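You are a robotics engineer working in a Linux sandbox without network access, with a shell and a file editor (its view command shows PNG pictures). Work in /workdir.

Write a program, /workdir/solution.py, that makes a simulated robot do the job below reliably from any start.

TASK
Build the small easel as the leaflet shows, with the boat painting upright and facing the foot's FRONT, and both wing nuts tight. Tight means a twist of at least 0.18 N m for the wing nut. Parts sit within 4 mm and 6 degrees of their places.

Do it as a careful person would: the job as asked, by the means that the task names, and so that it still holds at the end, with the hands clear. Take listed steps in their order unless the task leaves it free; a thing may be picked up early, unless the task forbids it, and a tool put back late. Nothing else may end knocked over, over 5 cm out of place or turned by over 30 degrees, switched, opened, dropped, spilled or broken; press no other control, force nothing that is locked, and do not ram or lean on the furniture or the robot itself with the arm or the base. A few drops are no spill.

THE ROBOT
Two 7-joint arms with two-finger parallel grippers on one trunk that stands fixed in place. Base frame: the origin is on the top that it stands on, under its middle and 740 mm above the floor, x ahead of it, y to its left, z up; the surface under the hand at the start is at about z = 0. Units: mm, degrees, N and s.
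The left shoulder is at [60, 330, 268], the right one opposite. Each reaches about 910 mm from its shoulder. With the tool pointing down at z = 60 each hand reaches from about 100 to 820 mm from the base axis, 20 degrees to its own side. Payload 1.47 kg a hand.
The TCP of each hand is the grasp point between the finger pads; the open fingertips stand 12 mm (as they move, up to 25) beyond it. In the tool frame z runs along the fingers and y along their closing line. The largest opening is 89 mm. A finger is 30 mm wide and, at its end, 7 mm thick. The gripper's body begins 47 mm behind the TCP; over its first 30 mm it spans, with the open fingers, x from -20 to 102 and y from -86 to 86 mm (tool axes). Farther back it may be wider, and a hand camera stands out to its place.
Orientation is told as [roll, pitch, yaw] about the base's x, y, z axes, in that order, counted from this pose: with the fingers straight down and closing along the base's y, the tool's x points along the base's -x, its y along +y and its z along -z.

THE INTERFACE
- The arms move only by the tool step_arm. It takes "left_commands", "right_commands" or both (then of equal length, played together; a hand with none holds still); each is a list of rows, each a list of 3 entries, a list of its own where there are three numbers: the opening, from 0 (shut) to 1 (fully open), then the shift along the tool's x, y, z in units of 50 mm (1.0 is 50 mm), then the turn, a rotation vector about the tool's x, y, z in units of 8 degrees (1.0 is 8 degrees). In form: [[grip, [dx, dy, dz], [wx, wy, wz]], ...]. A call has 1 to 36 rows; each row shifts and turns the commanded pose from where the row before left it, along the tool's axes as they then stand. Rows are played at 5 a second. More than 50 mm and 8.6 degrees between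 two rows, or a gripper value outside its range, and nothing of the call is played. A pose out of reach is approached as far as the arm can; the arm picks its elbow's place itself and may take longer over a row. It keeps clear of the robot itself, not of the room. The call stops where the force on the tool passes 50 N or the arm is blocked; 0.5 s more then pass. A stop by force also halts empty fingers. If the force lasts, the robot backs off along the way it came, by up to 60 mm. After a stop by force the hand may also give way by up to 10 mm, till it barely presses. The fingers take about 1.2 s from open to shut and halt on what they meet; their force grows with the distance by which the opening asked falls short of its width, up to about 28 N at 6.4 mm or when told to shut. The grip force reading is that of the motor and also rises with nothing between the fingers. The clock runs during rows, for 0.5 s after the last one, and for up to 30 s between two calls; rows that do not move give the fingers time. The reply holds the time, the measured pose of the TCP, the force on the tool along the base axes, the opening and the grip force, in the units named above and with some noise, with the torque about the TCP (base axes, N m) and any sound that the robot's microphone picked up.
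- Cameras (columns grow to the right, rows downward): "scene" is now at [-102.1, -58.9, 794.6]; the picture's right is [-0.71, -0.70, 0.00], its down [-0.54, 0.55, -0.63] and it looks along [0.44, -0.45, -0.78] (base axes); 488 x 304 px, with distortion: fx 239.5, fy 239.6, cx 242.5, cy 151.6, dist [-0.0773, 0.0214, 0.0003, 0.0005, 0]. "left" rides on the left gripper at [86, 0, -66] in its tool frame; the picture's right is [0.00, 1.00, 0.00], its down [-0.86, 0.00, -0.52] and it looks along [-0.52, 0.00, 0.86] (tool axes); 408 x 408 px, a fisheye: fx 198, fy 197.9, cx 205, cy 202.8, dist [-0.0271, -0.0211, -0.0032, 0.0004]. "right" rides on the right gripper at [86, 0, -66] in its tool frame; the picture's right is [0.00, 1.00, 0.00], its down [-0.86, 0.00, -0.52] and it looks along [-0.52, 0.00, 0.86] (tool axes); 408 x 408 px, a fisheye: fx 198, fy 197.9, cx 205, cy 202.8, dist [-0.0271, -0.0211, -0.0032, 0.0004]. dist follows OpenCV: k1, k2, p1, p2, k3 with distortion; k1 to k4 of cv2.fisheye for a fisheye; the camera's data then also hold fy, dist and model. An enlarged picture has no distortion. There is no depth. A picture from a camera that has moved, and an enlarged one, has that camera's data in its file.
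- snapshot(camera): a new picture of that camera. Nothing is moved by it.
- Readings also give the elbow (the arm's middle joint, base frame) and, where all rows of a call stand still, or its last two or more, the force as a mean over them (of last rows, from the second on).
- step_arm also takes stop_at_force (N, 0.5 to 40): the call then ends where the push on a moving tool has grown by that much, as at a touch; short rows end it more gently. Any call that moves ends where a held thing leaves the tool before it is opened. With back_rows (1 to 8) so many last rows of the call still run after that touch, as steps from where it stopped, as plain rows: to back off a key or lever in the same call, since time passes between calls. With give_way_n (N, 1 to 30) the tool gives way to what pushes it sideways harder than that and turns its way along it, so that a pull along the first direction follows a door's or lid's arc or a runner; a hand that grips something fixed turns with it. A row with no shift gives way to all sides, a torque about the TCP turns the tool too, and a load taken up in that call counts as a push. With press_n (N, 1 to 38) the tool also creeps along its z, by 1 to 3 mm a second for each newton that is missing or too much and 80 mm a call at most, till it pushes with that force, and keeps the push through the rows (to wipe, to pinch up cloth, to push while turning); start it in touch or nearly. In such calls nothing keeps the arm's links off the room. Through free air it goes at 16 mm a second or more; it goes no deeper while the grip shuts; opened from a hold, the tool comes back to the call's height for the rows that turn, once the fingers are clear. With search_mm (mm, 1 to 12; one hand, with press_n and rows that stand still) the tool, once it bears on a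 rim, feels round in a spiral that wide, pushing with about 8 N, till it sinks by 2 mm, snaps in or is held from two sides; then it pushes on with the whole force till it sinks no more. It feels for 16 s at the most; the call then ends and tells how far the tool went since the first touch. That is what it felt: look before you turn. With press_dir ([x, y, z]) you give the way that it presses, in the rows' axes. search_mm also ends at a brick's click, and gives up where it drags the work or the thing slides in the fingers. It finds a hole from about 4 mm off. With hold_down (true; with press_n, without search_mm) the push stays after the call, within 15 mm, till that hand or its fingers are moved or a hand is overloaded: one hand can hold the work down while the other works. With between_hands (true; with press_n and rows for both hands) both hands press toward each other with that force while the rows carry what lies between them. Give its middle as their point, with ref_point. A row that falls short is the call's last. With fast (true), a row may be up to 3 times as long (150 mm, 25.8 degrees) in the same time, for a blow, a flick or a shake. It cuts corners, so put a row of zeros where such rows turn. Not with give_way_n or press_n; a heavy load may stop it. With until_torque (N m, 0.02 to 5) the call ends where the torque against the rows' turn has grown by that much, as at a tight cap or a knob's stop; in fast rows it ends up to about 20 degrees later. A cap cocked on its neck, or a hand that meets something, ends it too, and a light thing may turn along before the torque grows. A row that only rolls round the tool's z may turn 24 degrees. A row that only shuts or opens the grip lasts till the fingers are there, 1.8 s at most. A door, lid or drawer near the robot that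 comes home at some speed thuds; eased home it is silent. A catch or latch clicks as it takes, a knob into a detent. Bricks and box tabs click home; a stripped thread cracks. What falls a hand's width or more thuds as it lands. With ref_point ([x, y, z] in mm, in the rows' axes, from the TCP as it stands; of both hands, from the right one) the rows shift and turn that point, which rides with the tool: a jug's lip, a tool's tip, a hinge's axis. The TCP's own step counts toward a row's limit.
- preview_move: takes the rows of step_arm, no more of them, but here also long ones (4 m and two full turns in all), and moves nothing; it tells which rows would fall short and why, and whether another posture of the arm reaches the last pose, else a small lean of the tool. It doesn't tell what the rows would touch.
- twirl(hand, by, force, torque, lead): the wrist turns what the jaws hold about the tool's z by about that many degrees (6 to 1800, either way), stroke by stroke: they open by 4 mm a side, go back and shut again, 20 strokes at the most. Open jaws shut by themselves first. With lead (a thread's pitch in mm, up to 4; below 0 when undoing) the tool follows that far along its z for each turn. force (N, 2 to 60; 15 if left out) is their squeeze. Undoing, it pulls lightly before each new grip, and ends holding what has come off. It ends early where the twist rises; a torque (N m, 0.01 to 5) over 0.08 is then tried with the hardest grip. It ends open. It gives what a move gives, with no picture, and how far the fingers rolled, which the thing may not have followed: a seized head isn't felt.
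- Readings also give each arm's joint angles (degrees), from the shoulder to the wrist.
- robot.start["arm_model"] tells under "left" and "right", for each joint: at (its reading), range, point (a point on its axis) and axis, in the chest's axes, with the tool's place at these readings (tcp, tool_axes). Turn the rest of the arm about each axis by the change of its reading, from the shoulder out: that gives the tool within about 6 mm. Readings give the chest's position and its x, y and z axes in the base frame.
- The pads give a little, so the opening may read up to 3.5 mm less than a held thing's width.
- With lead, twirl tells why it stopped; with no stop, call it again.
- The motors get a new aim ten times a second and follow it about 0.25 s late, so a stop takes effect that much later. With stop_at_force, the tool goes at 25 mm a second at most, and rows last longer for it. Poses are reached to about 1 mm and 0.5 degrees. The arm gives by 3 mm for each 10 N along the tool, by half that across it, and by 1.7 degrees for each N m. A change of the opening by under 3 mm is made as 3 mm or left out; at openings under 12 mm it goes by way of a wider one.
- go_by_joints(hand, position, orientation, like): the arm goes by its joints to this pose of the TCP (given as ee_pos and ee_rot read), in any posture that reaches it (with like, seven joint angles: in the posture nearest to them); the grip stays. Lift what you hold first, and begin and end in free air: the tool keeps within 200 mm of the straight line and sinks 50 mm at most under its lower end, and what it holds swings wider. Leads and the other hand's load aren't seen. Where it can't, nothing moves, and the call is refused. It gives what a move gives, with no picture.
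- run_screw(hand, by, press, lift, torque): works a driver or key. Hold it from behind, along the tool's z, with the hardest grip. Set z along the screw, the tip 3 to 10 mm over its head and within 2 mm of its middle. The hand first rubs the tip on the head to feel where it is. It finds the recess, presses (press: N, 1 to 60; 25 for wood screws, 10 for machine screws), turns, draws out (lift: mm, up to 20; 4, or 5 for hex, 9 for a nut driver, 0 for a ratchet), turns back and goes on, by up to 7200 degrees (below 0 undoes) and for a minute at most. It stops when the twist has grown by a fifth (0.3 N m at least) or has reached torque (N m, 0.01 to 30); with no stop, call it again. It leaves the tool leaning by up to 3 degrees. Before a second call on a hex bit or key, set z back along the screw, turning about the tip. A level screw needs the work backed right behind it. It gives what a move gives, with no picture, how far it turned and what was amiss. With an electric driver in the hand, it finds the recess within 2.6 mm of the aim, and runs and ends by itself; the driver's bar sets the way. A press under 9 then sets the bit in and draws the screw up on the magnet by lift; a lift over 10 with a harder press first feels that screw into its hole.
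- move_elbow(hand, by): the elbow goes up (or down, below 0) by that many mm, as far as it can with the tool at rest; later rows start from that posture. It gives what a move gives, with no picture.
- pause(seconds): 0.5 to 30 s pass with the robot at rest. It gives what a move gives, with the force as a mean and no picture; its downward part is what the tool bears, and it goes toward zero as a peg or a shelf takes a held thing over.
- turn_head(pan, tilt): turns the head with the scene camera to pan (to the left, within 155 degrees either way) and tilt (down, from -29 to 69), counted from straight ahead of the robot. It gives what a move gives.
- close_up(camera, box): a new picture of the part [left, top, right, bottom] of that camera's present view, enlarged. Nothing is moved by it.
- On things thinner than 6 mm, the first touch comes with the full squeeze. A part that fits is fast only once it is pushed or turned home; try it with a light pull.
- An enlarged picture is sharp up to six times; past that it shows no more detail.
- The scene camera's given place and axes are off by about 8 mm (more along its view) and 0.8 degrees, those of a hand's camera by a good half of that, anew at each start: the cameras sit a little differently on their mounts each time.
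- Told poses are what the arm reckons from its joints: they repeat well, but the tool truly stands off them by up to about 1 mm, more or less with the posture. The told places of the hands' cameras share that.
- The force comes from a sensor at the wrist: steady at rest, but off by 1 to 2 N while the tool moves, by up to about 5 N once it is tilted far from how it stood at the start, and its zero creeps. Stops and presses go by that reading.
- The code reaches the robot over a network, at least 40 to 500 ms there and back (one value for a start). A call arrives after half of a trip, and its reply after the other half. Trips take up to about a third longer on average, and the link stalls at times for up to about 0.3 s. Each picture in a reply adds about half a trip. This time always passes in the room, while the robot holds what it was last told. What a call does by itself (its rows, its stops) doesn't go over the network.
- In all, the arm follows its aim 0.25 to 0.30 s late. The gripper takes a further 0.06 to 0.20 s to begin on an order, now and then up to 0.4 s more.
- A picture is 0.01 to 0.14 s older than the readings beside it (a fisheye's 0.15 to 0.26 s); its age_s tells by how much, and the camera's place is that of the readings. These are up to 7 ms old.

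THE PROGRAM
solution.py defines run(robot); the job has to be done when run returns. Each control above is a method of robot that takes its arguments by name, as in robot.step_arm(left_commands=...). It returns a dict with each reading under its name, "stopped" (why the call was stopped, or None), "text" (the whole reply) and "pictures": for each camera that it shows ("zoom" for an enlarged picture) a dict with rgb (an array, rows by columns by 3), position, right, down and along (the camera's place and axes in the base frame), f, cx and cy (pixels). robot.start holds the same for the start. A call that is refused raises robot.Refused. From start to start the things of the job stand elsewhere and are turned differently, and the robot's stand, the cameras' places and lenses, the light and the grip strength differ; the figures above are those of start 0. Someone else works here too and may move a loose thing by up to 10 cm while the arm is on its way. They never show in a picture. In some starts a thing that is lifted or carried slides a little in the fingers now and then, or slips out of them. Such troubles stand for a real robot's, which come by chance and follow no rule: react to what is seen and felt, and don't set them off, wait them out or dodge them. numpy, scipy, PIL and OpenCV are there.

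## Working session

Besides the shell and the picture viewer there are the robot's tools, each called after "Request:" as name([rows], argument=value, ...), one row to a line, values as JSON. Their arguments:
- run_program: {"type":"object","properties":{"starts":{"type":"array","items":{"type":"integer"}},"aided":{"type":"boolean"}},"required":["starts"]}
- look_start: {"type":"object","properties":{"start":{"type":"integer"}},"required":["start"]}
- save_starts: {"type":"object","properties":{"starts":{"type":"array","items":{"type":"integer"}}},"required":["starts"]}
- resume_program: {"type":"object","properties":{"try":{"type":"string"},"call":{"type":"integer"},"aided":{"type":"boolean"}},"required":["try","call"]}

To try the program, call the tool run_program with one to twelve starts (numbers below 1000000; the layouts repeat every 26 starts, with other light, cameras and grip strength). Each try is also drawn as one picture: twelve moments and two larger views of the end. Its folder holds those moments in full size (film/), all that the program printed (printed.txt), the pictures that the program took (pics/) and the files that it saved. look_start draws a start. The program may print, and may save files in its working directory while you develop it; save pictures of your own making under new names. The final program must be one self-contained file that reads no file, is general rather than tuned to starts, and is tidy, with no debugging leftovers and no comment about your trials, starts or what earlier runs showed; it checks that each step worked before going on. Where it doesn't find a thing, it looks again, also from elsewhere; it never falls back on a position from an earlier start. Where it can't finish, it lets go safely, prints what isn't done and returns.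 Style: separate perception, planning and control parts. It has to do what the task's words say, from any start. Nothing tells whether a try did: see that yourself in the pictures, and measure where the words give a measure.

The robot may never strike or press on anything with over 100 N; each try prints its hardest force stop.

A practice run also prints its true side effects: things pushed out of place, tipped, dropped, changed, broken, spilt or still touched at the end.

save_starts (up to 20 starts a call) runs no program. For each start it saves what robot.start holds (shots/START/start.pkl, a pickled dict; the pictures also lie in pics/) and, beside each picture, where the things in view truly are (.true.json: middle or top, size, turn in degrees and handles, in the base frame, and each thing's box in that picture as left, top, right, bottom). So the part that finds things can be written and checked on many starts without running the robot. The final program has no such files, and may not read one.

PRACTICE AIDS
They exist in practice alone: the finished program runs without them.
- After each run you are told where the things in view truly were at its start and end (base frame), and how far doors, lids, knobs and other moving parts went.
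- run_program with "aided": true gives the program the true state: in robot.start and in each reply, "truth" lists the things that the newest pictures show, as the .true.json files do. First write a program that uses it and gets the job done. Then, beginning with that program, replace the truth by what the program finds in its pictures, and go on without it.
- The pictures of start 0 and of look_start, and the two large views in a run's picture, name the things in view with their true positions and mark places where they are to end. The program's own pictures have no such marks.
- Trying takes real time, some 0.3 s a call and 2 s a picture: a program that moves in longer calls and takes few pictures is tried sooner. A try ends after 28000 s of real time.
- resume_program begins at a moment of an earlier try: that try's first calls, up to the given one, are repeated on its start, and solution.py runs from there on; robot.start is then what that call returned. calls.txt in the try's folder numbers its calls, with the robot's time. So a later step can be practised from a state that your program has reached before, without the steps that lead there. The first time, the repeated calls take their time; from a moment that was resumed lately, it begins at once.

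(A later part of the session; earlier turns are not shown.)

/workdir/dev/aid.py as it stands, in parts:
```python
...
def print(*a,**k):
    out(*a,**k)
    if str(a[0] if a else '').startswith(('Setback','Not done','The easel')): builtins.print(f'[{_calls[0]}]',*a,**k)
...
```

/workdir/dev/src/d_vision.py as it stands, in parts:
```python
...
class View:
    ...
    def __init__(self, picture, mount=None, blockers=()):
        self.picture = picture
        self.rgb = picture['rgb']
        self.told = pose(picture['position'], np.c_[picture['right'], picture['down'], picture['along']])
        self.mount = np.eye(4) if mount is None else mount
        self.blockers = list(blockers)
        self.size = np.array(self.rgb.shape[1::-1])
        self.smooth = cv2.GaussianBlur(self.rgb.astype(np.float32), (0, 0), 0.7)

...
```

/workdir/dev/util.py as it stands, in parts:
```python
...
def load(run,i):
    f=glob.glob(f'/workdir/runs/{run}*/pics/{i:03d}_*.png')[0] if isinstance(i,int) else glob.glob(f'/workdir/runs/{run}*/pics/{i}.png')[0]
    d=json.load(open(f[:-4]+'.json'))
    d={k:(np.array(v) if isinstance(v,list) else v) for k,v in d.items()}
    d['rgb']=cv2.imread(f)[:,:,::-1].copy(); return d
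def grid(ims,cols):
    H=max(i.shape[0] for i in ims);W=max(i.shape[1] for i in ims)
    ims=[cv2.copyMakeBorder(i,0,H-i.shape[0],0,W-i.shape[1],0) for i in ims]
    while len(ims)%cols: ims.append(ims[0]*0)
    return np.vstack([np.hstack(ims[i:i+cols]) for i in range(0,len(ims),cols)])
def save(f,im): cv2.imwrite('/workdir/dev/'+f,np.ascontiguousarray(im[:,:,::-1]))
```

View /workdir/dev/o.png

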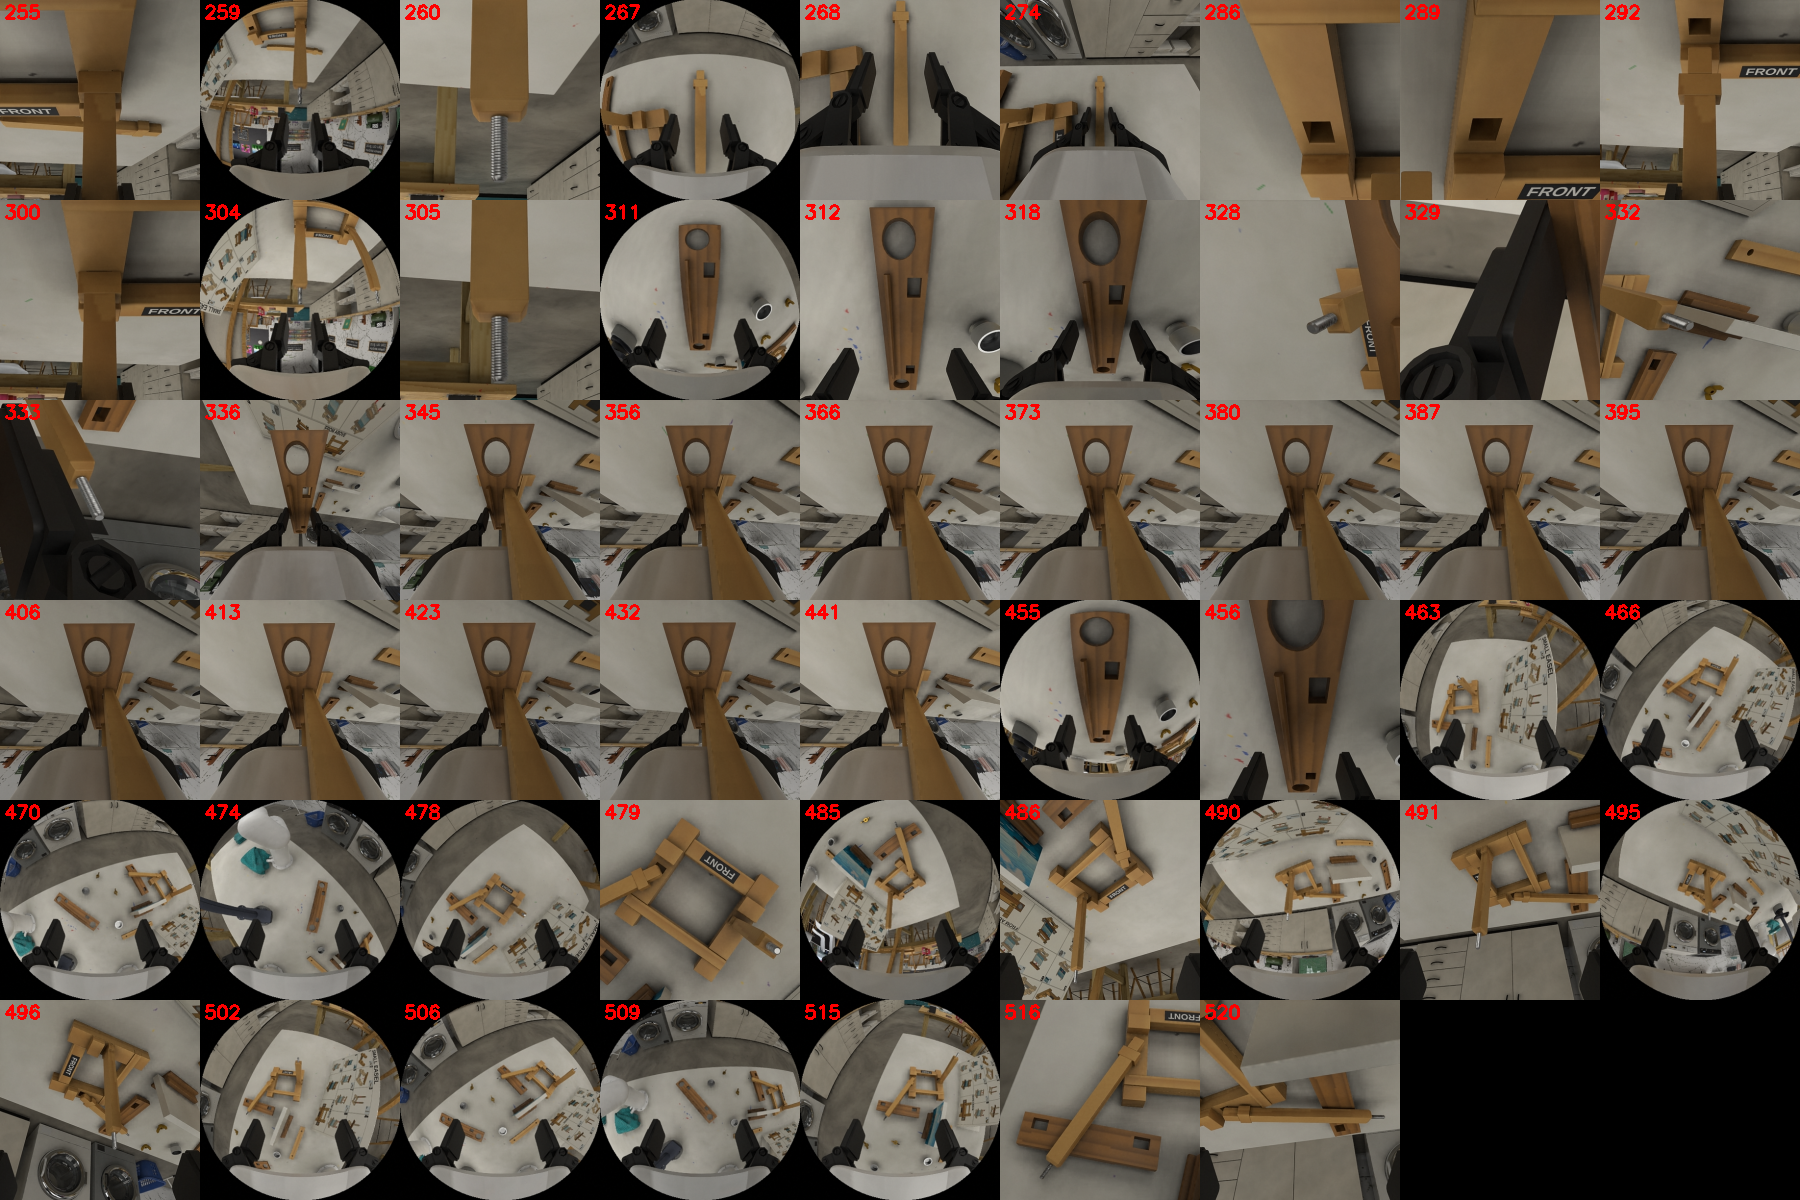

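```bash
cd /workdir/dev; cat > x10.py <<'E'
from util import *
ims=[]
for n in (328,332,333,336,345,356,366,406,441):
    p=load('079_start282',n); im=p['rgb']; im=cv2.resize(im,(620,620),interpolation=cv2.INTER_CUBIC); cv2.putText(im,str(n),(5,20),0,.7,(255,0,0),2); ims.append(im); print(n,p['position'],p['along'])
save('o.png',grid(ims,3))
E
python x10.py; cat src/i_worker.py | sed -n 78,273p; grep -n "def make_ledge" -A22 src/c_catalogue.py;  grep -n "def make_upright" -A22 src/c_catalogue.py
```

```text
328 [ 500.7 -396.4  365.4] [ 0.3   0.43 -0.86]
332 [ 640.5 -493.8  365.3] [ 0.3   0.43 -0.86]
333 [ 640.5 -493.8  365.3] [ 0.3   0.43 -0.86]
336 [ 571.1 -445.2  355.1] [ 0.3   0.43 -0.86]
345 [ 564.1 -452.7  179.9] [ 0.36  0.51 -0.79]
356 [ 561.3 -457.9  173.2] [ 0.39  0.58 -0.71]
366 [ 563.  -456.4  180.3] [ 0.38  0.55 -0.74]
406 [ 563.3 -459.1  192. ] [ 0.38  0.56 -0.74]
441 [ 559.5 -456.2  203.7] [ 0.4   0.57 -0.72]
        thing.doubt = min(thing.doubt, 1.0)
        return True

    def measure_hold(self, ways=SLIDES):
        """Measure how the held thing sits between the fingers, and whether it has slid in one of these ways."""
        shape = self.held.kind.shape
        self.arm.rest()
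        tool = self.arm.tool
        points = apply(inverse(self.hold.tool), shape.edges[:, :3])
        view = self.arm.close_up(apply(tool, points[points[:, 0] > min(10, points[:, 0].max() - 30)]), margin=20)
        guess, pivot = tool @ inverse(self.hold.tool), tool @ shift(z=fingertip_depth(self.hold.width) - 6)
        pivot = pivot @ turn(Y, np.degrees(np.arctan2(-tool[2, 0], -tool[2, 2])))
        fits = [fit_shape(shape, guess, [view], spread, pivot) for spread, _ in ways]
        print('   ', [(round(float(f.support), 2), round(float(f.merit), 3), pose_twist(inverse(pivot) @ f.pose @ inverse(guess) @ pivot)[::2].round(1).tolist()) for f in fits])  # DEV
        fit = fits[np.argmax([fit.merit - margin for fit, (_, margin) in zip(fits, ways)])]
        self.held.pose = guess  # DEV
        note('hold' if fit is fits[0] else 'SLID', self.held, fit, [view], pivot)  # DEV
        if fit.support < 0.45:
            raise Setback(f'the {self.held.kind.name} does not sit in the fingers as it should')
        self.held.pose, self.hold = fit.pose, replace(self.hold, tool=inverse(fit.pose) @ tool)

    # ---- taking and putting down

    @property
    def holding(self):
        return self.held is not None and -min(6, self.hold.width / 2) < self.arm.opening - self.hold.width < 2.5

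    def check_hold(self):
        if self.held:
            self.held.pose = self.arm.tool @ inverse(self.hold.tool)
            if not self.holding:
                raise Setback(f'the {self.held.kind.name} is not between the fingers')

    def reach_round(self, transfer):
        """Take a last look at the thing, and lower the open fingers round it."""
        arm, thing, grasp = self.arm, transfer.thing, transfer.grasp
        planned = thing.pose @ grasp.tool
        self.travel(transfer.hover)
        arm.jaws(transfer.opening + 10)
        if not self.sight(thing, planned[:3, 3]):
            raise Setback(f'the {thing.kind.name} is not where it was')
        tool = thing.kind.level(thing.pose) @ grasp.tool
        if max(apart(tool, planned)) > 10:
            raise Setback(f'the {thing.kind.name} has moved')
        arm.jaws(transfer.opening)
        arm.hold_at(raised(tool, 30))
        if arm.glide(tool, stop_at_force=6):
            note('touch', arm.tool[2, 3] - tool[2, 3], arm.force)  # DEV
            if arm.tool[2, 3] > tool[2, 3] + 2.5:
                self.planner.shunned += [(tool @ twin, 3) for twin in HALF_TURN]
                raise Setback(f'the fingers met something over the {thing.kind.name}')
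        if not self.sight(thing, tool[:3, 3], wide=False) or apart(thing.pose @ grasp.tool, tool)[0] > 12:
            raise Setback(f'the {thing.kind.name} has moved between the fingers')

    def close_on(self, thing, grasp):
        arm = self.arm
        arm.jaws(0)
        arm.rest()
        grip = inverse(thing.pose) @ arm.tool
        centred = grip @ shift(y=(inverse(grip) @ grasp.tool)[1, 3])
        self.held, self.hold = thing, replace(grasp, tool=pose(centred[:3, 3], grasp.tool[:3, :3]))
        note('closed', arm.opening, arm.force, pose_twist(inverse(grasp.tool) @ grip))  # DEV
        self.check_hold()

    def take(self, transfer):
        thing = transfer.thing
        self.reach_round(transfer)
        headroom = self.planner.headroom(thing)
        if headroom == LIFT and (thing.kind is PAINTING or thing.kind.lowest(thing.pose) < 2):
            self.way_back = transfer.hover, thing.pose
        self.close_on(thing, transfer.grasp)
        self.glide(raised(self.arm.aim, headroom), step=12)
        drop_test(self, transfer)  # DEV

    def withdraw(self):
        clear = self.planner.escape(self.arm.aim, self.bulk, self.planner.obstacles([self.held]), self.arm.posture)
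        self.glide(self.arm.aim @ shift(z=-40) if clear is None else clear, stop_at_force=4)

    def release(self, spare=8):
        """Open the fingers if they are shut, and draw the hand back."""
        if not self.arm.grip:
            self.arm.jaws(self.arm.opening + spare)
        self.held = self.hold = None
        self.way_out, self.way_back = [], None
        self.withdraw()

    def put_down(self, target):
        arm, thing = self.arm, self.held
        tool = letting_go(thing.kind, self.hold, target)
        arm.hold_at(raised(tool, 30))
        arm.glide(raised(tool, -4), step=4, stop_at_force=4)
        arm.rest()
        self.check_hold()
        note('put', pose_twist(inverse(target) @ thing.pose), arm.force)  # DEV
        if arm.tool[2, 3] > tool[2, 3] + 6:
            raise Setback(f'something lies where the {thing.kind.name} was to go')
        thing.pose, thing.doubt = target, 1.0
        self.release()
        thing.doubt = 4.0
        if not self.sight(thing, self.arm.tool[:3, 3]):
            raise Setback(f'the {thing.kind.name} does not lie as it was meant to')

    def pull(self, transfer):
        arm, thing, grasp = self.arm, transfer.thing, transfer.grasp
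        self.reach_round(transfer)
        if grasp.closes:
            arm.jaws(0)
        arm.glide(transfer.target @ grasp.tool, step=6, stop_at_force=20)
        arm.rest()
        note('pulled', arm.force, arm.opening)  # DEV
        slack = pose(unit(grasp.tool[:3, 2] * [1, 1, 0]) * (0 if grasp.closes else 5))
        self.scene.move(thing, thing.kind.level(arm.aim @ inverse(grasp.tool) @ slack))
        arm.jaws(transfer.opening)
        self.glide(raised(thing.pose @ slack @ inverse(thing.pose) @ arm.aim, HOVER))
        thing.doubt = 8.0
        if not self.sight(thing, arm.tool[:3, 3]):
            raise Setback(f'the {thing.kind.name} did not come along')

    def roll_over(self, target):
        """Give the held part to the left hand in this pose, which rolls it the right way up, and take it back."""
        arm, left, thing = self.arm, self.idle, self.held
        end = min(thing.kind.ends, key=lambda end: apart(target @ end.tool, CLUTCHES[0])[0])
        arm.hold_at(target @ self.hold.tool)
        self.parked = False
        left.swing(left.chain.postures(target @ end.tool @ shift(z=-80))[0][0, 0])
        left.jaws(end.width + 22)
        if left.glide(target @ end.tool, stop_at_force=6):
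            raise Setback(f'the left hand met the {thing.kind.name}')
        left.jaws(0)
        if abs(left.opening - end.width) > 4:
            raise Setback(f'the left hand has no hold of the {thing.kind.name}')
        arm.jaws(arm.opening + 22)
        self.held = self.hold = self.way_back = None
        self.glide(raised(arm.aim, 80), stop_at_force=6)
        clutch = max(CLUTCHES, key=lambda clutch: (clutch @ inverse(end.tool))[2, :3] @ thing.kind.rests[0][2, :3])
        left.swing(left.chain.postures(clutch)[0][0, 0])
        thing.pose = clutch @ inverse(end.tool)
        grasp = self.planner.taking_back(thing, arm.aim)
        if grasp is None:
            raise Setback(f'the {thing.kind.name} cannot be taken back from the left hand')
        arm.jaws(grasp.width + 22)
        self.glide(raised(thing.pose @ grasp.tool, HOVER))
        self.glide(thing.pose @ grasp.tool, stop_at_force=6)
        self.close_on(thing, grasp)
        self.park()
        self.lay_down()

    def park(self):
        """Bring the left arm out of the way; what it alone holds is first lowered to the table."""
        left = self.idle
        if not left.grip and left.opening > 8 and not self.holding:
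            left.glide(raised(left.aim, -left.aim[2, 3]), stop_at_force=4)
        left.jaws(WIDEST)
        if left.glide(left.tool @ shift(z=-70), stop_at_force=15):
            raise Setback('the left hand met something as it drew back')
        left.swing(PARKED)
        self.parked = True

    def move(self, transfer):
        """Bring a thing to another place on the table."""
        note('move', transfer.thing.kind.name, transfer.entry is None, transfer.cost, transfer.hover.round())  # DEV
        if transfer.entry is None:
            self.pull(transfer)
            return
        self.take(transfer)
        self.travel(transfer.entry)
        self.measure_hold()
        if transfer.thing.kind.lowest(transfer.target) > HOVER:
            self.roll_over(transfer.target)
        else:
            self.put_down(transfer.target)

    def lay_down(self):
        """Lay the held thing back where it was taken, or else on a free spot."""
        way, self.way_back = self.way_back or self.planner.laying_down(self.held, self.hold), None
        if way:
            self.travel(way[0])
            self.put_down(way[1])

    def free_hands(self):
        """Park the left arm. Lay down what the right hand still holds, or else just open it and draw it back."""
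        self.arm.rest()
        self.arm.aim = self.arm.tool
        if not self.parked:
            self.park()
        way_out, self.way_out = self.way_out, []
        for tool in way_out if self.holding else ():
            self.glide(tool, stop_at_force=15)
        if self.holding:
            with contextlib.suppress(Setback):
                self.lay_down()
        if self.held:
            if self.arm.opening > 2:
                self.arm.glide(raised(self.arm.aim, -self.arm.aim[2, 3]), stop_at_force=4)
            self.scene.remove(self.held)
        self.release()
194:def make_ledge():
195-    shape = Shape().add_blocks([box(-135, 135, -27, 27, 0, 12)], both_sides(box(59.3, 80.7, 5.3, 20.7, 0, 12)))
196-    lip = box(-85, 85, -19.5, -13.5, 12, 18), box(-85, 85, -17, -16, 19, 21)
197-    shape.add_hull(np.vstack([box_corners(part) for part in lip]))
198-    for x in (-113, 113):
199-        shape.add_circle(15.5, 12, 1, -1, x, -3).add_circle(15.5, 0, -1, -1, x, -3)
200-
201-    def across(offsets, leans):
202-        return [grasp for x, lean in itertools.product(offsets, leans)
203-                for grasp in pinches(along_x((x, -x), 0, 6), Y, 54, [lean], [4 - abs(lean) / 3.6],
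204-                                     x / 40 + abs(lean) / 15)]
205-
206-    hooks = [replace(grasp, closes=False) for x in (0, 20, -20, 36, -36, 50, -50)
207-             for lean, cost in ((42, 1.8), (54, 2.7), (30, 3))
208-             for grasp in by_a_corner(x, 32 + 9 * np.tan(np.radians(lean)), 3, 66, lean, 1, cost + (x / 28) ** 2)]
209-    astride = pinches([(0, 0, 6)], Y, 54, (0,), (4.5,), asides=(17,))
210-    return Kind('ledge', shape, [shift(), UPSIDE_DOWN, ON_FACE, ON_BACK], places=[shift(0, -18, 44)],
211-                grasps=astride + pinches([(0, -16.5, 12.6)], Y, 6, (0,), (0,), 9),
212-                carries=across((0, 25), LEANS), pulls=hooks + across((60, 110), LEANS),
213-                flips=[shift(z=12) @ turn(Y, 180)], travel=200)
214-
215-
216-def make_painting():
175:def make_upright():
176-    shape = Shape().add_blocks([box(-14, 14, -7, 7, 22, 38)])
177-    shape.add_hull(np.vstack([box_corners(box(-8, 8, -7, 7, 1.5, 22)), box_corners(box(-6.6, 6.6, -5.6, 5.6, 0, 1))]))
178-    shape.add_hull(np.vstack([box_corners(box(-10, 10, -7, 7, 38, 210.5)), box_corners(box(-7, 7, -4, 4, 211, 214))]))
179-    shape.drop_edges(lambda x, y, z: np.isin(z, (22, 38)) & (np.abs(x) < 10) & (np.abs(y) < 7))
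180-    shape.warm = False
181-    shape.add_cylinder(3, 214, 237, rims=(1,)).add_circle(2.05, 238, 1)
182-
183-    def by_the_shaft(leans):
184-        points = [(0, 0, z) for z in (100, 120, 80, 140, 160)]
185-        depths = (5 - 16 * np.abs(np.cos(np.radians(leans)))) / np.abs(np.sin(np.radians(leans)))
186-        return [grasp for cost, (lean, depth) in enumerate(zip(leans, depths))
187-                for grasp in pinches(points, X, 20, [lean], [depth], cost)]
188-
189-    rests = [turn(Y, 90) @ turn(Z, -90), turn(Y, 90)]
190-    return Kind('upright', shape, rests, HALF_TURN, [shift(x, UPRIGHT_Y, 6) for x in (-SPAN, SPAN)],
191-                by_the_shaft((-55, -45, -65, -75, -90)), by_the_shaft((-90, 90, 110, -110, 70)), travel=22)
192-
193-
194-def make_ledge():
195-    shape = Shape().add_blocks([box(-135, 135, -27, 27, 0, 12)], both_sides(box(59.3, 80.7, 5.3, 20.7, 0, 12)))
196-    lip = box(-85, 85, -19.5, -13.5, 12, 18), box(-85, 85, -17, -16, 19, 21)
197-    shape.add_hull(np.vstack([box_corners(part) for part in lip]))
```

View /workdir/dev/o.png

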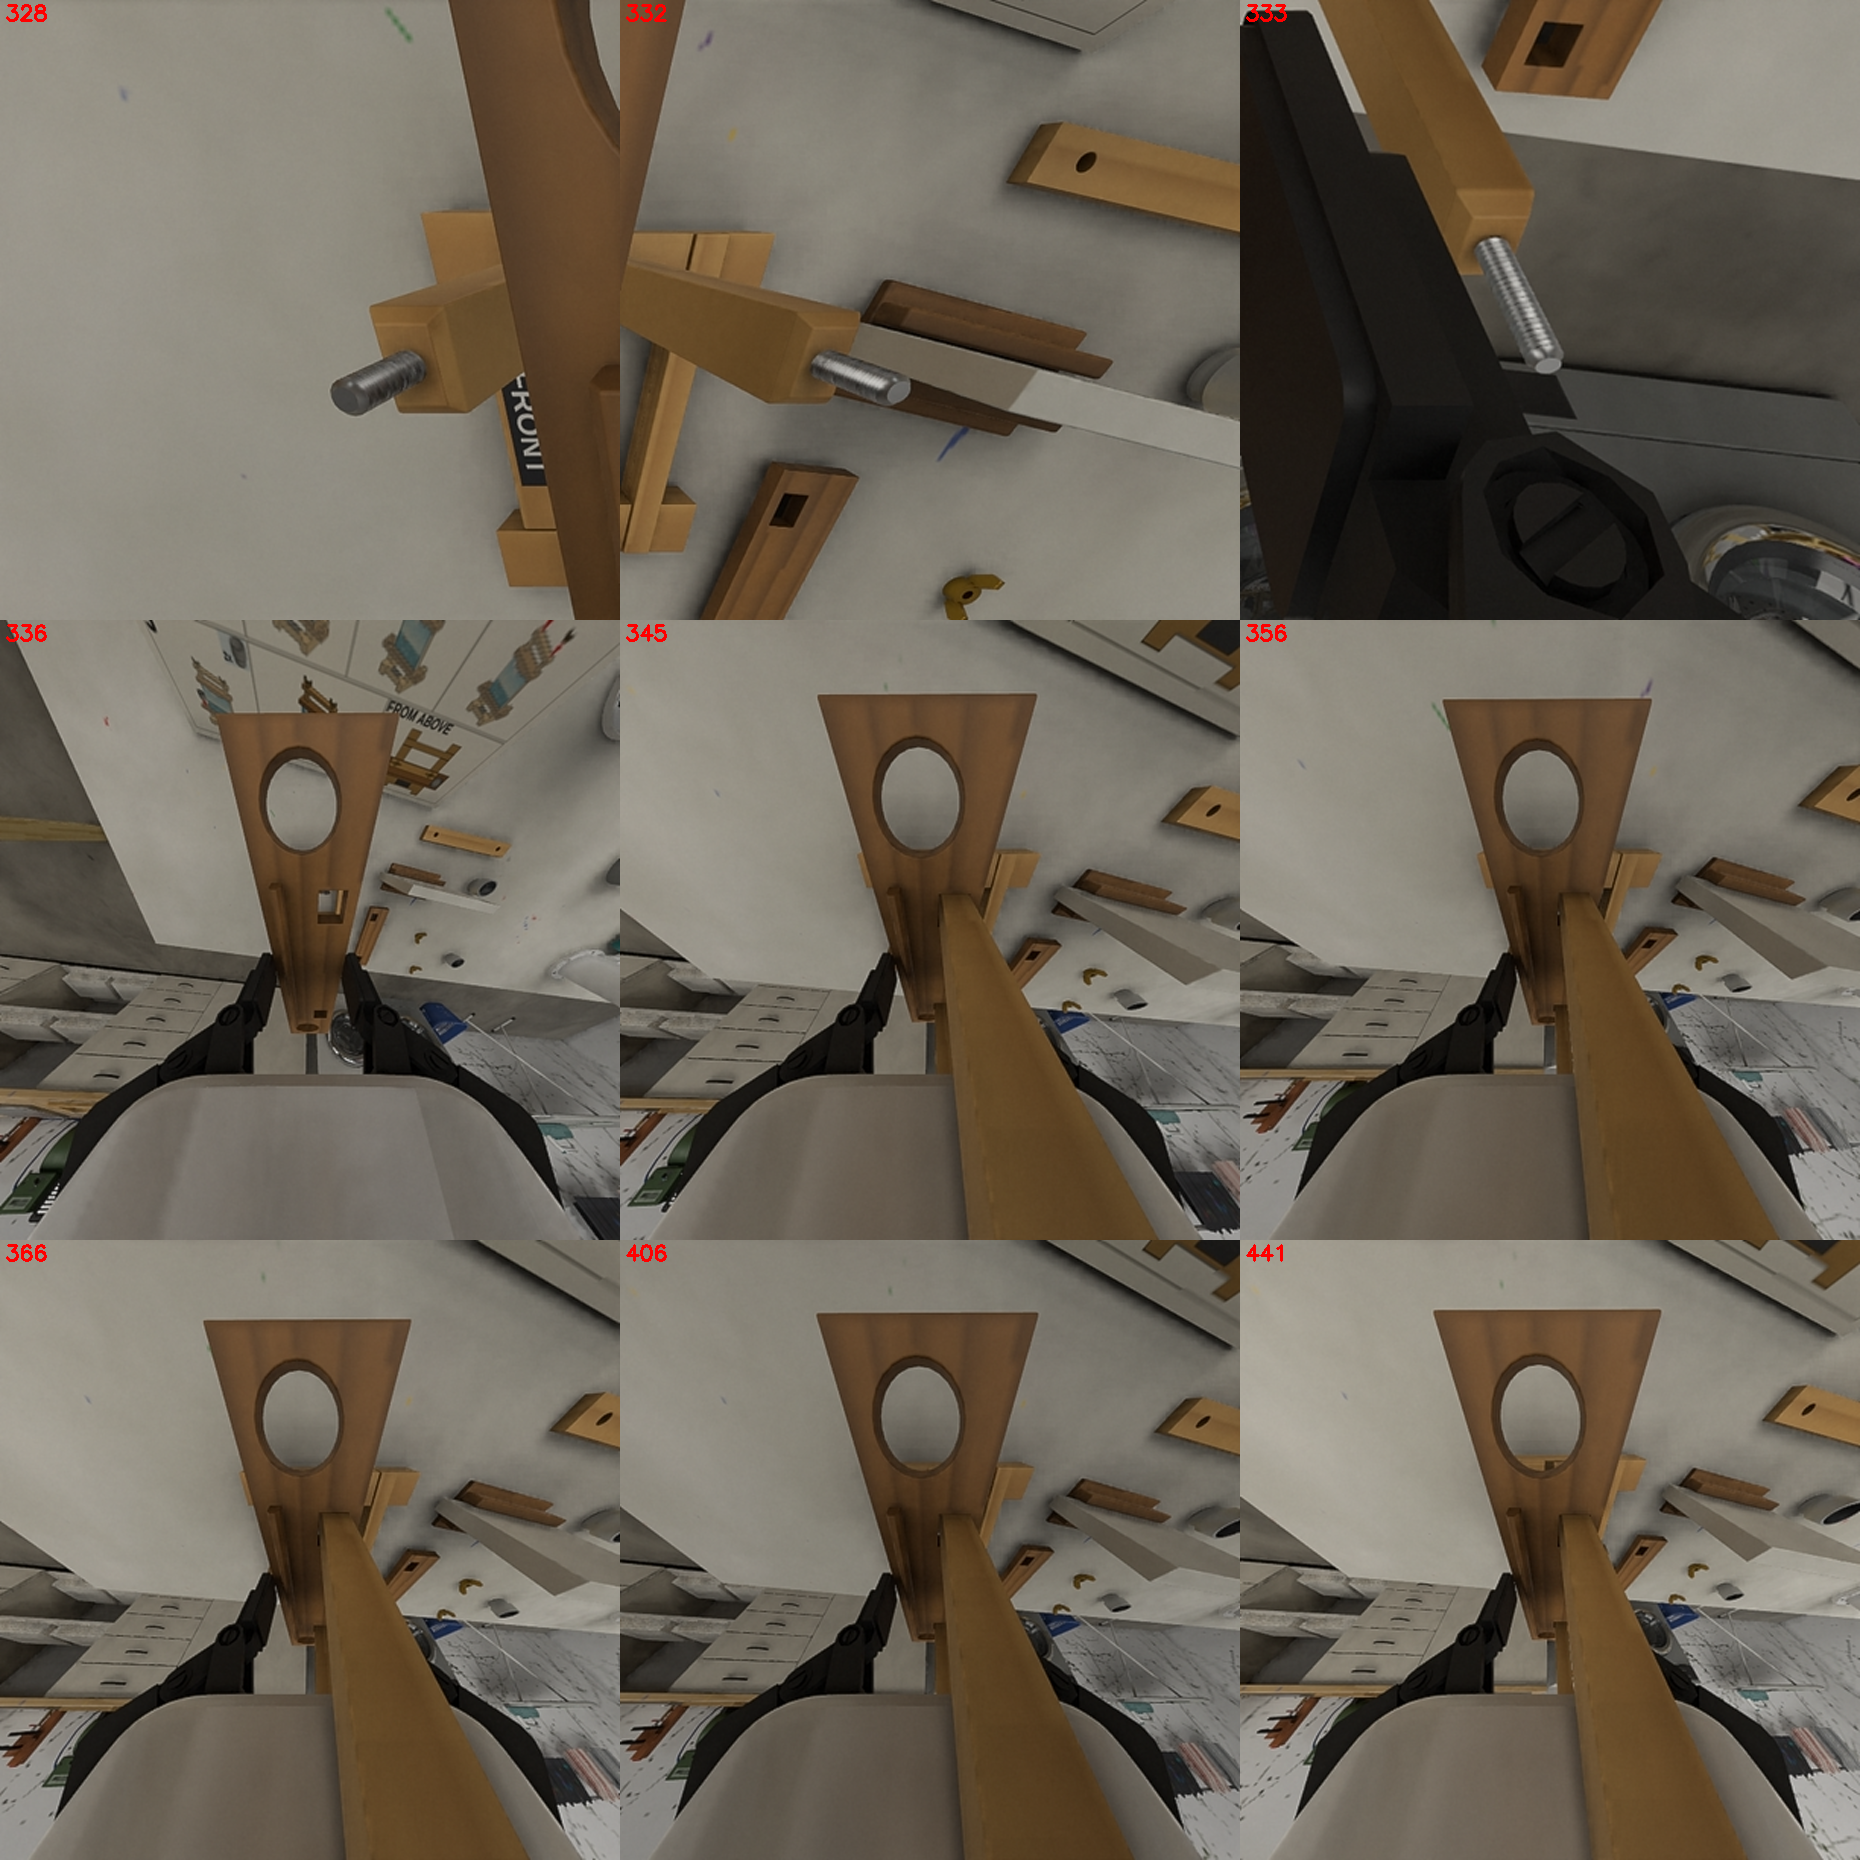

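```bash
cd /workdir/dev; sed -n 1,59p src/i_worker.py; grep -n "def fitting\|def fittings\|def next_fitting\|def is_open\|def obstacles\|def transfers\|def placing\|def picking\|def escape\|def laying_down\|def hand_boxes\|def waiting" src/*.py
```

```text
# ======================================================================================
# Control, part 2: getting about, looking, taking and putting down
# ======================================================================================

# How far a thing may have moved in the fingers, and how much better a picture must bear that out to be believed.
SLIDES = [([0.6, 0.5, 0.6, 0.3, 0.4, 0.3], 0), ([0.7, 0.6, 5, 0.4, 4, 0.3], 0.04), ([6, 0.7, 6, 0.5, 6, 0.5], 0.1)]
SWINGS = [([0.5, 0.5, 0.3, 0.3, 2.5, 0.3], 0)]


class Worker:
    """The working arm, with what it knows of the things on the table."""

    def __init__(self, robot):
        self.arm, self.idle = Arm(robot, 'right'), Arm(robot, 'left')
        self.scene = Scene()
        self.planner = Planner(self.arm.chain, trunk_boxes(self.arm.chain, self.idle.chain), self.scene)
        self.held = self.hold = None
        self.way_out, self.way_back = [], None
        self.parked = False

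    @property
    def bulk(self):
        hand = hand_boxes(round(self.arm.opening))
        return hand + self.held.kind.shape.boxes.at(inverse(self.hold.tool)) if self.held else hand

    # ---- getting about

    def travel(self, posture):
        arm = self.arm
        way = self.planner.way(arm.posture, posture, self.bulk, self.planner.obstacles([self.held]), bool(self.held))
        if way is None:
            raise Setback('there is no free way for the arm')
        departure, postures, arrival = way
        self.glide(departure)
        for posture in postures:
            arm.swing(posture)
            self.check_hold()
        self.glide(arrival)

    def glide(self, goal, **options):
        distance, angle = apart(self.arm.aim, goal)
        stopped = self.arm.glide(goal, **options) if distance > 1.5 or angle > 1 else None
        self.check_hold()
        if stopped:
            raise Setback(f'the hand was stopped: {stopped}')

    def visit(self, target, distance, slants, **choice):
        """Go where the camera sees the target; tells whether there is such a place."""
        postures = self.planner.stations(target, distance, slants, self.bulk, **choice)
        if not len(postures):
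            return False
        effort = self.planner.strain(postures) + np.abs(postures - self.arm.posture).max(1) / 40
        self.travel(postures[effort.argmin()])
        return True

    # ---- looking

src/c_catalogue.py:29:def hand_boxes(opening):
src/c_catalogue.py:100:    def waiting(self, target):
src/g_planning.py:140:    def obstacles(self, without=()):
src/g_planning.py:174:    def is_open(self, tools, posture, bulk, obstacles):
src/g_planning.py:190:    def escape(self, tool, bulk, obstacles, posture=None):
src/g_planning.py:289:    def picking(self, tool, obstacles, width):
src/g_planning.py:303:    def placing(self, tool, obstacles, width, kind, target):
src/g_planning.py:344:    def placings(self, kind, grasp, targets, obstacles):
src/g_planning.py:370:    def fitting(self, thing):
src/g_planning.py:380:    def next_fitting(self, kind):
src/g_planning.py:450:    def laying_down(self, thing, grasp):
```

```bash
cd /workdir/dev; sed -n 1,330p src/g_planning.py
```

```text
# ======================================================================================
# Planning, part 2: free ways, grasps and places to look from
# ======================================================================================

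TABLE = Boxes.of([box(-2000, 2000, -2000, 2000, -100, 0)])
# The room behind the leaflet, in its frame. The table ends there, and furniture may stand close by.
BACKSTAGE = Boxes.of([box(-800, 800, 220, 1200, 0, 1200)])
PARKED = np.array([-25.0, -30, 0, 105, 0, 105, -25])
HOVER = 55
SWIVELS = (0, 35, -35, 65, -65)
LIFT = 45
# The poses in which the left hand holds a long part by its end, to roll it over.
CLUTCHES = [pose((335, 55, 190), np.c_[Z, -X, -Y]) @ turn(Z, roll) for roll in range(0, 360, 90)]


def raised(T, height):
    return shift(z=height) @ T


def line(A, B, step=8.0):
    """Poses along the straight way between two poses."""
    distance, angle = apart(A, B)
    return np.array([between(A, B, share) for share in np.linspace(0, 1, int(max(distance / step, angle / 4)) + 2)])


def trunk_boxes(working, idle):
    """What the working arm must not meet of the robot: its own pedestal, the head's mast and the parked arm."""
    pedestals = [box(x - 22, x + 22, y - 22, y + 22, 0, z + 20) for x, y, z in (working.shoulder, idle.shoulder)]
    parked = idle.links(PARKED) + hand_boxes(WIDEST).at(idle.forward(PARKED)[0])
    return Boxes.of(pedestals + [box(-10, 10, -10, 10, 0, 900)], radius=42) + parked.at(np.eye(4), 22)


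def nearest_place(scene, kind, T):
    return min(scene.free_places(kind), key=lambda place: apart(scene.foot.pose @ place, T)[0])


def letting_go(kind, grasp, target):
    """The tool's pose for leaving a thing in the target pose.

    A wing nut that was taken from the side is left tipped on its rim, from where it falls upright.
    One that is rolled onto its side is let go a few mm up, where the fingers just clear the table.
    """
    tool = target @ grasp.tool
    if kind is not NUT:
        return tool
    if target[2, 2] < 0.5:
        return raised(tool, np.clip(1 - apply(tool, hand_shape(grasp.width).corners)[:, 2].min(), 0, 5))
    rim = pose(target[:3, 3] + 8.5 * tool[:3, 2])
    return tool if tool[2, 2] < -0.4 else rim @ turn(np.cross(Z, tool[:3, 2]), 32) @ inverse(rim) @ tool


def tipping(seat, side):
    """The back rail's poses as it hangs tipped over its slots, dips an edge in, squares the foot and is righted."""
    edge = shift(y=8 * side, z=12)
    steps = np.vstack([(15, -2.2, 34), np.linspace((15, -2.2, 10), (15, 1.8, 10), 5),
                       np.linspace((12.5, 1.9, 10), (0, 2.4, 10), 6)])
    return np.array([seat @ shift(y=side * aside, z=height) @ edge @ turn(X, -side * tilt) @ inverse(edge)
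                     for tilt, aside, height in steps])


@dataclass
class Transfer:
    """How to bring a thing to a target pose: the grasp, the jaws' opening round it, and the postures over both ends.

    Without an `entry` posture the thing is not lifted but pulled over the table.
    """

    thing: Thing
    target: np.ndarray
    grasp: Grasp
    opening: float
    hover: np.ndarray
    entry: np.ndarray
    cost: float


@dataclass
class Outlook:
    """A part's turn in a rehearsal: a planner for the scene as it would be then, the part's double, and the cost."""

    planner: 'Planner'
    double: Thing
    cost: float

    def cost_from(self, T, moved=None):
        """The cost of building the part in if it, or another thing of the scene, lay in this pose."""
        scene = self.planner.scene
        moved = moved or self.double
        before = [thing.pose for thing in scene]
        scene.move(moved, T)
        transfer = self.planner.fitting(self.double)
        for thing, earlier in zip(scene, before):
            thing.pose = earlier
        return transfer.cost if transfer else np.inf


class Planner:
    """Plans for one arm among the things on the table."""

    SLACK = 14
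    ROOM = 16
    FINGER_ROOM = 18
    AWKWARD = 8

    def __init__(self, chain, trunk, scene):
        self.chain, self.trunk, self.scene = chain, trunk, scene
        self.fog = Boxes.of([])
        self.known = {}
        self.shunned = []
        self.ground = np.vstack([ring(60, 0, *chain.shoulder[:2] * [1, side]) for side in (1, -1)])[:, :2]

    def among(self, scene):
        """A planner for the same arm at the same table, with other things on it."""
        planner = Planner(self.chain, self.trunk, scene)
        planner.ground = self.ground
        return planner

    def extend_ground(self):
        """The table is sure to reach from the robot's pedestals to wherever a thing has been seen on it."""
        points = np.vstack([self.ground] + [thing.corners[:, :2] for thing in self.scene])
        self.ground = points[ConvexHull(points).vertices]

    def beyond(self, points):
        """How far the points lie outside the sure part of the table."""
        borders = ConvexHull(self.ground).equations
        return (points[..., :2] @ borders[:, :2].T + borders[:, 2]).max(-1)

    def expect_unknown(self, height):
        """Keep off everything up to this height, all round the arm's pedestal, for what may stand there unseen."""
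        sides = [shift(*self.chain.shoulder[:2]) @ turn(Z, angle) for angle in range(0, 360, 90)]
        self.fog = Boxes.of([box(180, 2000, -2000, 2000, 0, height)] if height else []).at(sides)

    def things(self, without=()):
        """The boxes of the table, which comes first, and of the things."""
        wanted = [thing for thing in self.scene if thing not in without]
        return sum((thing.kind.shape.boxes.at(thing.pose, thing.doubt) for thing in wanted), TABLE)

    def obstacles(self, without=()):
        return self.things(without) + self.fog

    def surroundings(self, obstacles):
        """The obstacles, and whatever else the hand has to keep off."""
        return obstacles + self.trunk + BACKSTAGE.at([leaflet.pose for leaflet in self.scene.of_kind(LEAFLET)])

    def tool_room(self, tools, bulk, obstacles):
        """The room that is left round `bulk`, boxes that ride with the tool, at each of the poses."""
        return bulk.at(tools).gaps(self.surroundings(obstacles)).reshape(-1, len(bulk.radii)).min(1)

    def arm_room(self, postures, obstacles):
        """The room round the arm's links in each of the postures."""
        count = len(np.atleast_2d(postures))
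        return self.chain.links(postures).gaps(obstacles + self.trunk[1:]).reshape(-1, count).min(0)

    def strain(self, postures):
        """A cost that grows toward the joints' limits, the stretched arm and the folded wrist."""
        q = np.atleast_2d(postures)
        excess = [45 - self.chain.slack(q), 0.5 * (q[:, 3] - 150), 45 - q[:, 3], q[:, 5] - 105, -35 - q[:, 5],
                  0.5 * (np.abs(q[:, 4]) - 75), 0.6 * (22 - np.abs(q[:, 5])), 0.3 * np.abs(q[:, 2])]
        return (np.maximum(excess, 0) / 8).sum(0)

    def allowed(self, postures):
        q = np.atleast_2d(postures)
        return (self.chain.slack(q) > self.SLACK) & (q[:, 3] > 30) & (q[:, 3] < 177) & (q[:, 1] > -80) & (q[:, 5] < 132)

    def can_follow(self, tools, posture, obstacles):
        """The postures in which the arm follows the poses from about this one, or None if it can't."""
        q, reached = self.chain.solve(tools, np.tile(posture, (len(tools), 1)))
        steady = np.abs(np.diff(q, axis=0)).max(initial=0) < 25
        possible = reached.all() and steady and self.allowed(q).all()
        return q if possible and self.arm_room(q, obstacles).min() > 0 else None

    def is_open(self, tools, posture, bulk, obstacles):
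        """Whether the arm can follow the poses from about this posture, with a little room round the tool."""
        roomy = self.tool_room(tools, bulk, obstacles).min() > 3
        return roomy and self.can_follow(tools, posture, obstacles) is not None

    def posture_for(self, tools, obstacles):
        """The easiest posture at the first pose from which the arm can follow all of them, and its strain."""
        best = None, np.inf
        for swivel in SWIVELS:
            options, reached = self.chain.postures(tools[0], swivel)
            ways = [self.can_follow(tools, posture, obstacles) for posture in options[reached]]
            best = min([best] + [(q[0], self.strain(q).max()) for q in ways if q is not None], key=lambda way: way[1])
            if best[1] < self.AWKWARD or not (swivel or reached.any()):
                break
        return best

    def escape(self, tool, bulk, obstacles, posture=None):
        """The end of a short straight way out into free room, or None.

        The way keeps a margin from each obstacle, or else comes no nearer to it than it starts.
        """
        around = self.surroundings(obstacles)
        gaps = around.gaps(bulk.at(tool))
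        if gaps.min() >= self.ROOM:
            return tool
        back, inward = -tool[:3, 2], unit((self.chain.shoulder - tool[:3, 3]) * [1, 1, 0])
        sideways = [unit(Z * rise + side) for rise in (0.7, 0.1) for side in ring(1, 0, count=12)]
        narrow = [(direction, 1.5) for direction in [Z, back, unit(Z + inward)] + sideways]
        for direction, margin in [(Z, 5), (back, 5)] + narrow:
            tools = np.array([pose(direction * length) @ tool for length in range(0, 260, 5)])
            free = np.argmax(self.tool_room(tools, bulk, obstacles) >= self.ROOM)
            swollen = replace(around, radii=around.radii + np.minimum(gaps - 0.5, margin))
            if free and bulk.at(tools[:free]).gaps(swollen).min() > 0:
                if posture is None:
                    return tools[free]
                first = 0 if self.allowed(posture)[0] else free
                if self.can_follow(tools[first:free + 1], posture, TABLE) is not None:
                    return tools[free]
        return None

    def _waypoints(self, posture):
        """Postures with the tool higher up, nearer to the shoulder or farther off, and to either side."""
        tool = self.chain.forward(posture)[0][0]
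        reach = (tool[:3, 3] - self.chain.shoulder) * [1, 1, 0]
        steps = [*itertools.product((50, 110, 180, 260, 340), (0, 0.15, 0.35, -0.4), [0]),
                 *itertools.product((0, 120, 240), (0.03, 0.2), (-110, 110))]
        tools = np.array([pose(Z * rise - share * reach + aside * np.cross(Z, unit(reach))) @ tool
                          for rise, share, aside in steps])
        q, ok = self.chain.solve(tools, np.tile(posture, (len(tools), 1)))
        return q[ok & self.allowed(q)]

    def route(self, start, goal, bulk, obstacles, laden):
        """Postures by way of which the arm gets from one posture to another, or None. A load is kept over the table."""
        nodes = np.vstack([start, goal, *map(self._waypoints, (start, goal, (start + goal) / 2))])
        tools = self.chain.forward(nodes)[0]
        places = tools[:, :3, 3]
        lengths = np.linalg.norm(nodes[:, None] - nodes, axis=2)
        lengths += 0.3 * np.linalg.norm(places[:, None] - places, axis=2) + 15
        if laden:
            halfway = self.chain.forward((nodes[:, None] + nodes).reshape(-1, 7) / 2)[0]
            halfway = halfway[:, :3, 3].reshape(len(nodes), -1, 3)
            outside = np.maximum(self.beyond(halfway), np.add.outer(*[self.beyond(places) / 2] * 2))
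            lengths *= 1 + np.maximum(outside + 40, 0) / 40
        ends_room = self.tool_room(tools[:2], bulk, obstacles)

        def wanted(points):
            away = np.linalg.norm(points[:, None] - places[:2], axis=2)
            return np.minimum(np.minimum(ends_room - 1, 6) + 0.15 * away, self.ROOM).min(1)

        def free(a, b):
            count = int(np.abs(nodes[a] - nodes[b]) @ [12, 12, 6, 8, 4, 5, 2.5] / 22) + 3
            q = np.linspace(nodes[a], nodes[b], count)
            passed = self.chain.forward(q)[0]
            return ((self.tool_room(passed, bulk, obstacles) >= wanted(passed[:, :3, 3])).all()
                    and self.arm_room(q, obstacles).min() > min(0, self.arm_room(start, obstacles)[0] - 1))

        cramped = self.tool_room(tools, bulk, obstacles) < wanted(places)
        lengths[cramped] = lengths[:, cramped] = np.inf
        checked = set()
        for _ in range(600):
            total, before = dijkstra(lengths, indices=0, return_predecessors=True)
            if not np.isfinite(total[1]):
                break
            path = [1]
            while path[0]:
                path.insert(0, before[path[0]])
            for a, b in sorted(zip(path, path[1:]), key=min):
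                if (a, b) not in checked and not free(a, b):
                    lengths[a, b] = lengths[b, a] = np.inf
                    lengths[[a, b]] += 3
                    break
                checked.add((a, b))
            else:
                return nodes[path[1:]]
        return None

    def way(self, start, goal, bulk, obstacles, laden=False):
        """A whole way between two postures: a pose to leave by, postures to pass, and the last pose; or None."""
        ends = []
        for posture in (start, goal):
            tool = self.chain.forward(posture)[0][0]
            clear = self.escape(tool, bulk, obstacles, posture)
            clear = tool if clear is None else clear
            ends.append((tool, clear, self.chain.solve(clear, posture)[0][0]))
        postures = self.route(ends[0][2], ends[1][2], bulk, obstacles, laden)
        return None if postures is None else (ends[0][1], postures, ends[1][0])

    def _once(self, method, tool, obstacles, *more):
        """The method's result for this tool pose among these obstacles, worked out only once."""
        surroundings = hash(obstacles.frames.tobytes() + obstacles.radii.tobytes())
        key = method.__name__, (tool.round(2) + 0).tobytes(), surroundings
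            self.known[key] = method(tool, obstacles, *more)

    def picking(self, tool, obstacles, width):
        """The jaws' opening, the posture over the thing and a cost for taking hold in this pose; or None."""
        if tool[2, 2] > -0.4:
            return None
        if self.tool_room(tool, hand_boxes(width), obstacles)[0] < 0.5:
            return None
        way = line(raised(tool, HOVER), tool)
        for narrowness, spare in enumerate((22, 14, 9, 6)):
            opening = min(width + spare, WIDEST)
            if self.tool_room(way, hand_boxes(opening), obstacles[1:]).min() > min(spare / 4, 3):
                posture, strain = self.posture_for(way, obstacles)
                return None if posture is None else (opening, posture, strain + narrowness + 12 * abs(tool[2, 1]))
        return None

    def placing(self, tool, obstacles, width, kind, target):
        """The posture over the target and a cost for letting go in this pose; None if it won't do."""
        opened = hand_boxes(min(width + 8, WIDEST))
        if self.tool_room(tool, opened, obstacles)[0] < 0.3:
            return None
        for_good = min(apart(self.scene.foot.pose @ place, target)[0] for place in kind.places) < 5
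        if not for_good:
            way = line(raised(tool, HOVER), tool)
        else:
            above = raised(tool, kind.travel)
            way = np.vstack([line(kind.waiting(target) @ inverse(target) @ tool, above), line(above, tool)])
        room = self.tool_room(way, hand_boxes(width), obstacles[1:]).min()
        posture, strain = self.posture_for(way, obstacles) if room > 0.3 else (None, 0)
        bulk = hand_boxes(width) + kind.shape.boxes.at(inverse(tool) @ target)
        if (posture is None or self.escape(tool, opened, obstacles + kind.shape.boxes.at(target)) is None
                or self.escape(way[0], bulk, obstacles, posture) is None):
            return None
        if kind is NUT and for_good:
            strain += abs(self.chain.roll(posture) + 90) / 15
        return posture, strain + max(0, 4 - room) / 4

    def wariness(self, tool):
        """A cost for tool poses that have led to trouble before."""
        return sum(cost for T, cost in self.shunned if max(apart(tool, T)) < 6)

    def headroom(self, thing):
        """How far the thing can be lifted straight up."""
        rises = np.arange(0, LIFT + 10, 5)
```

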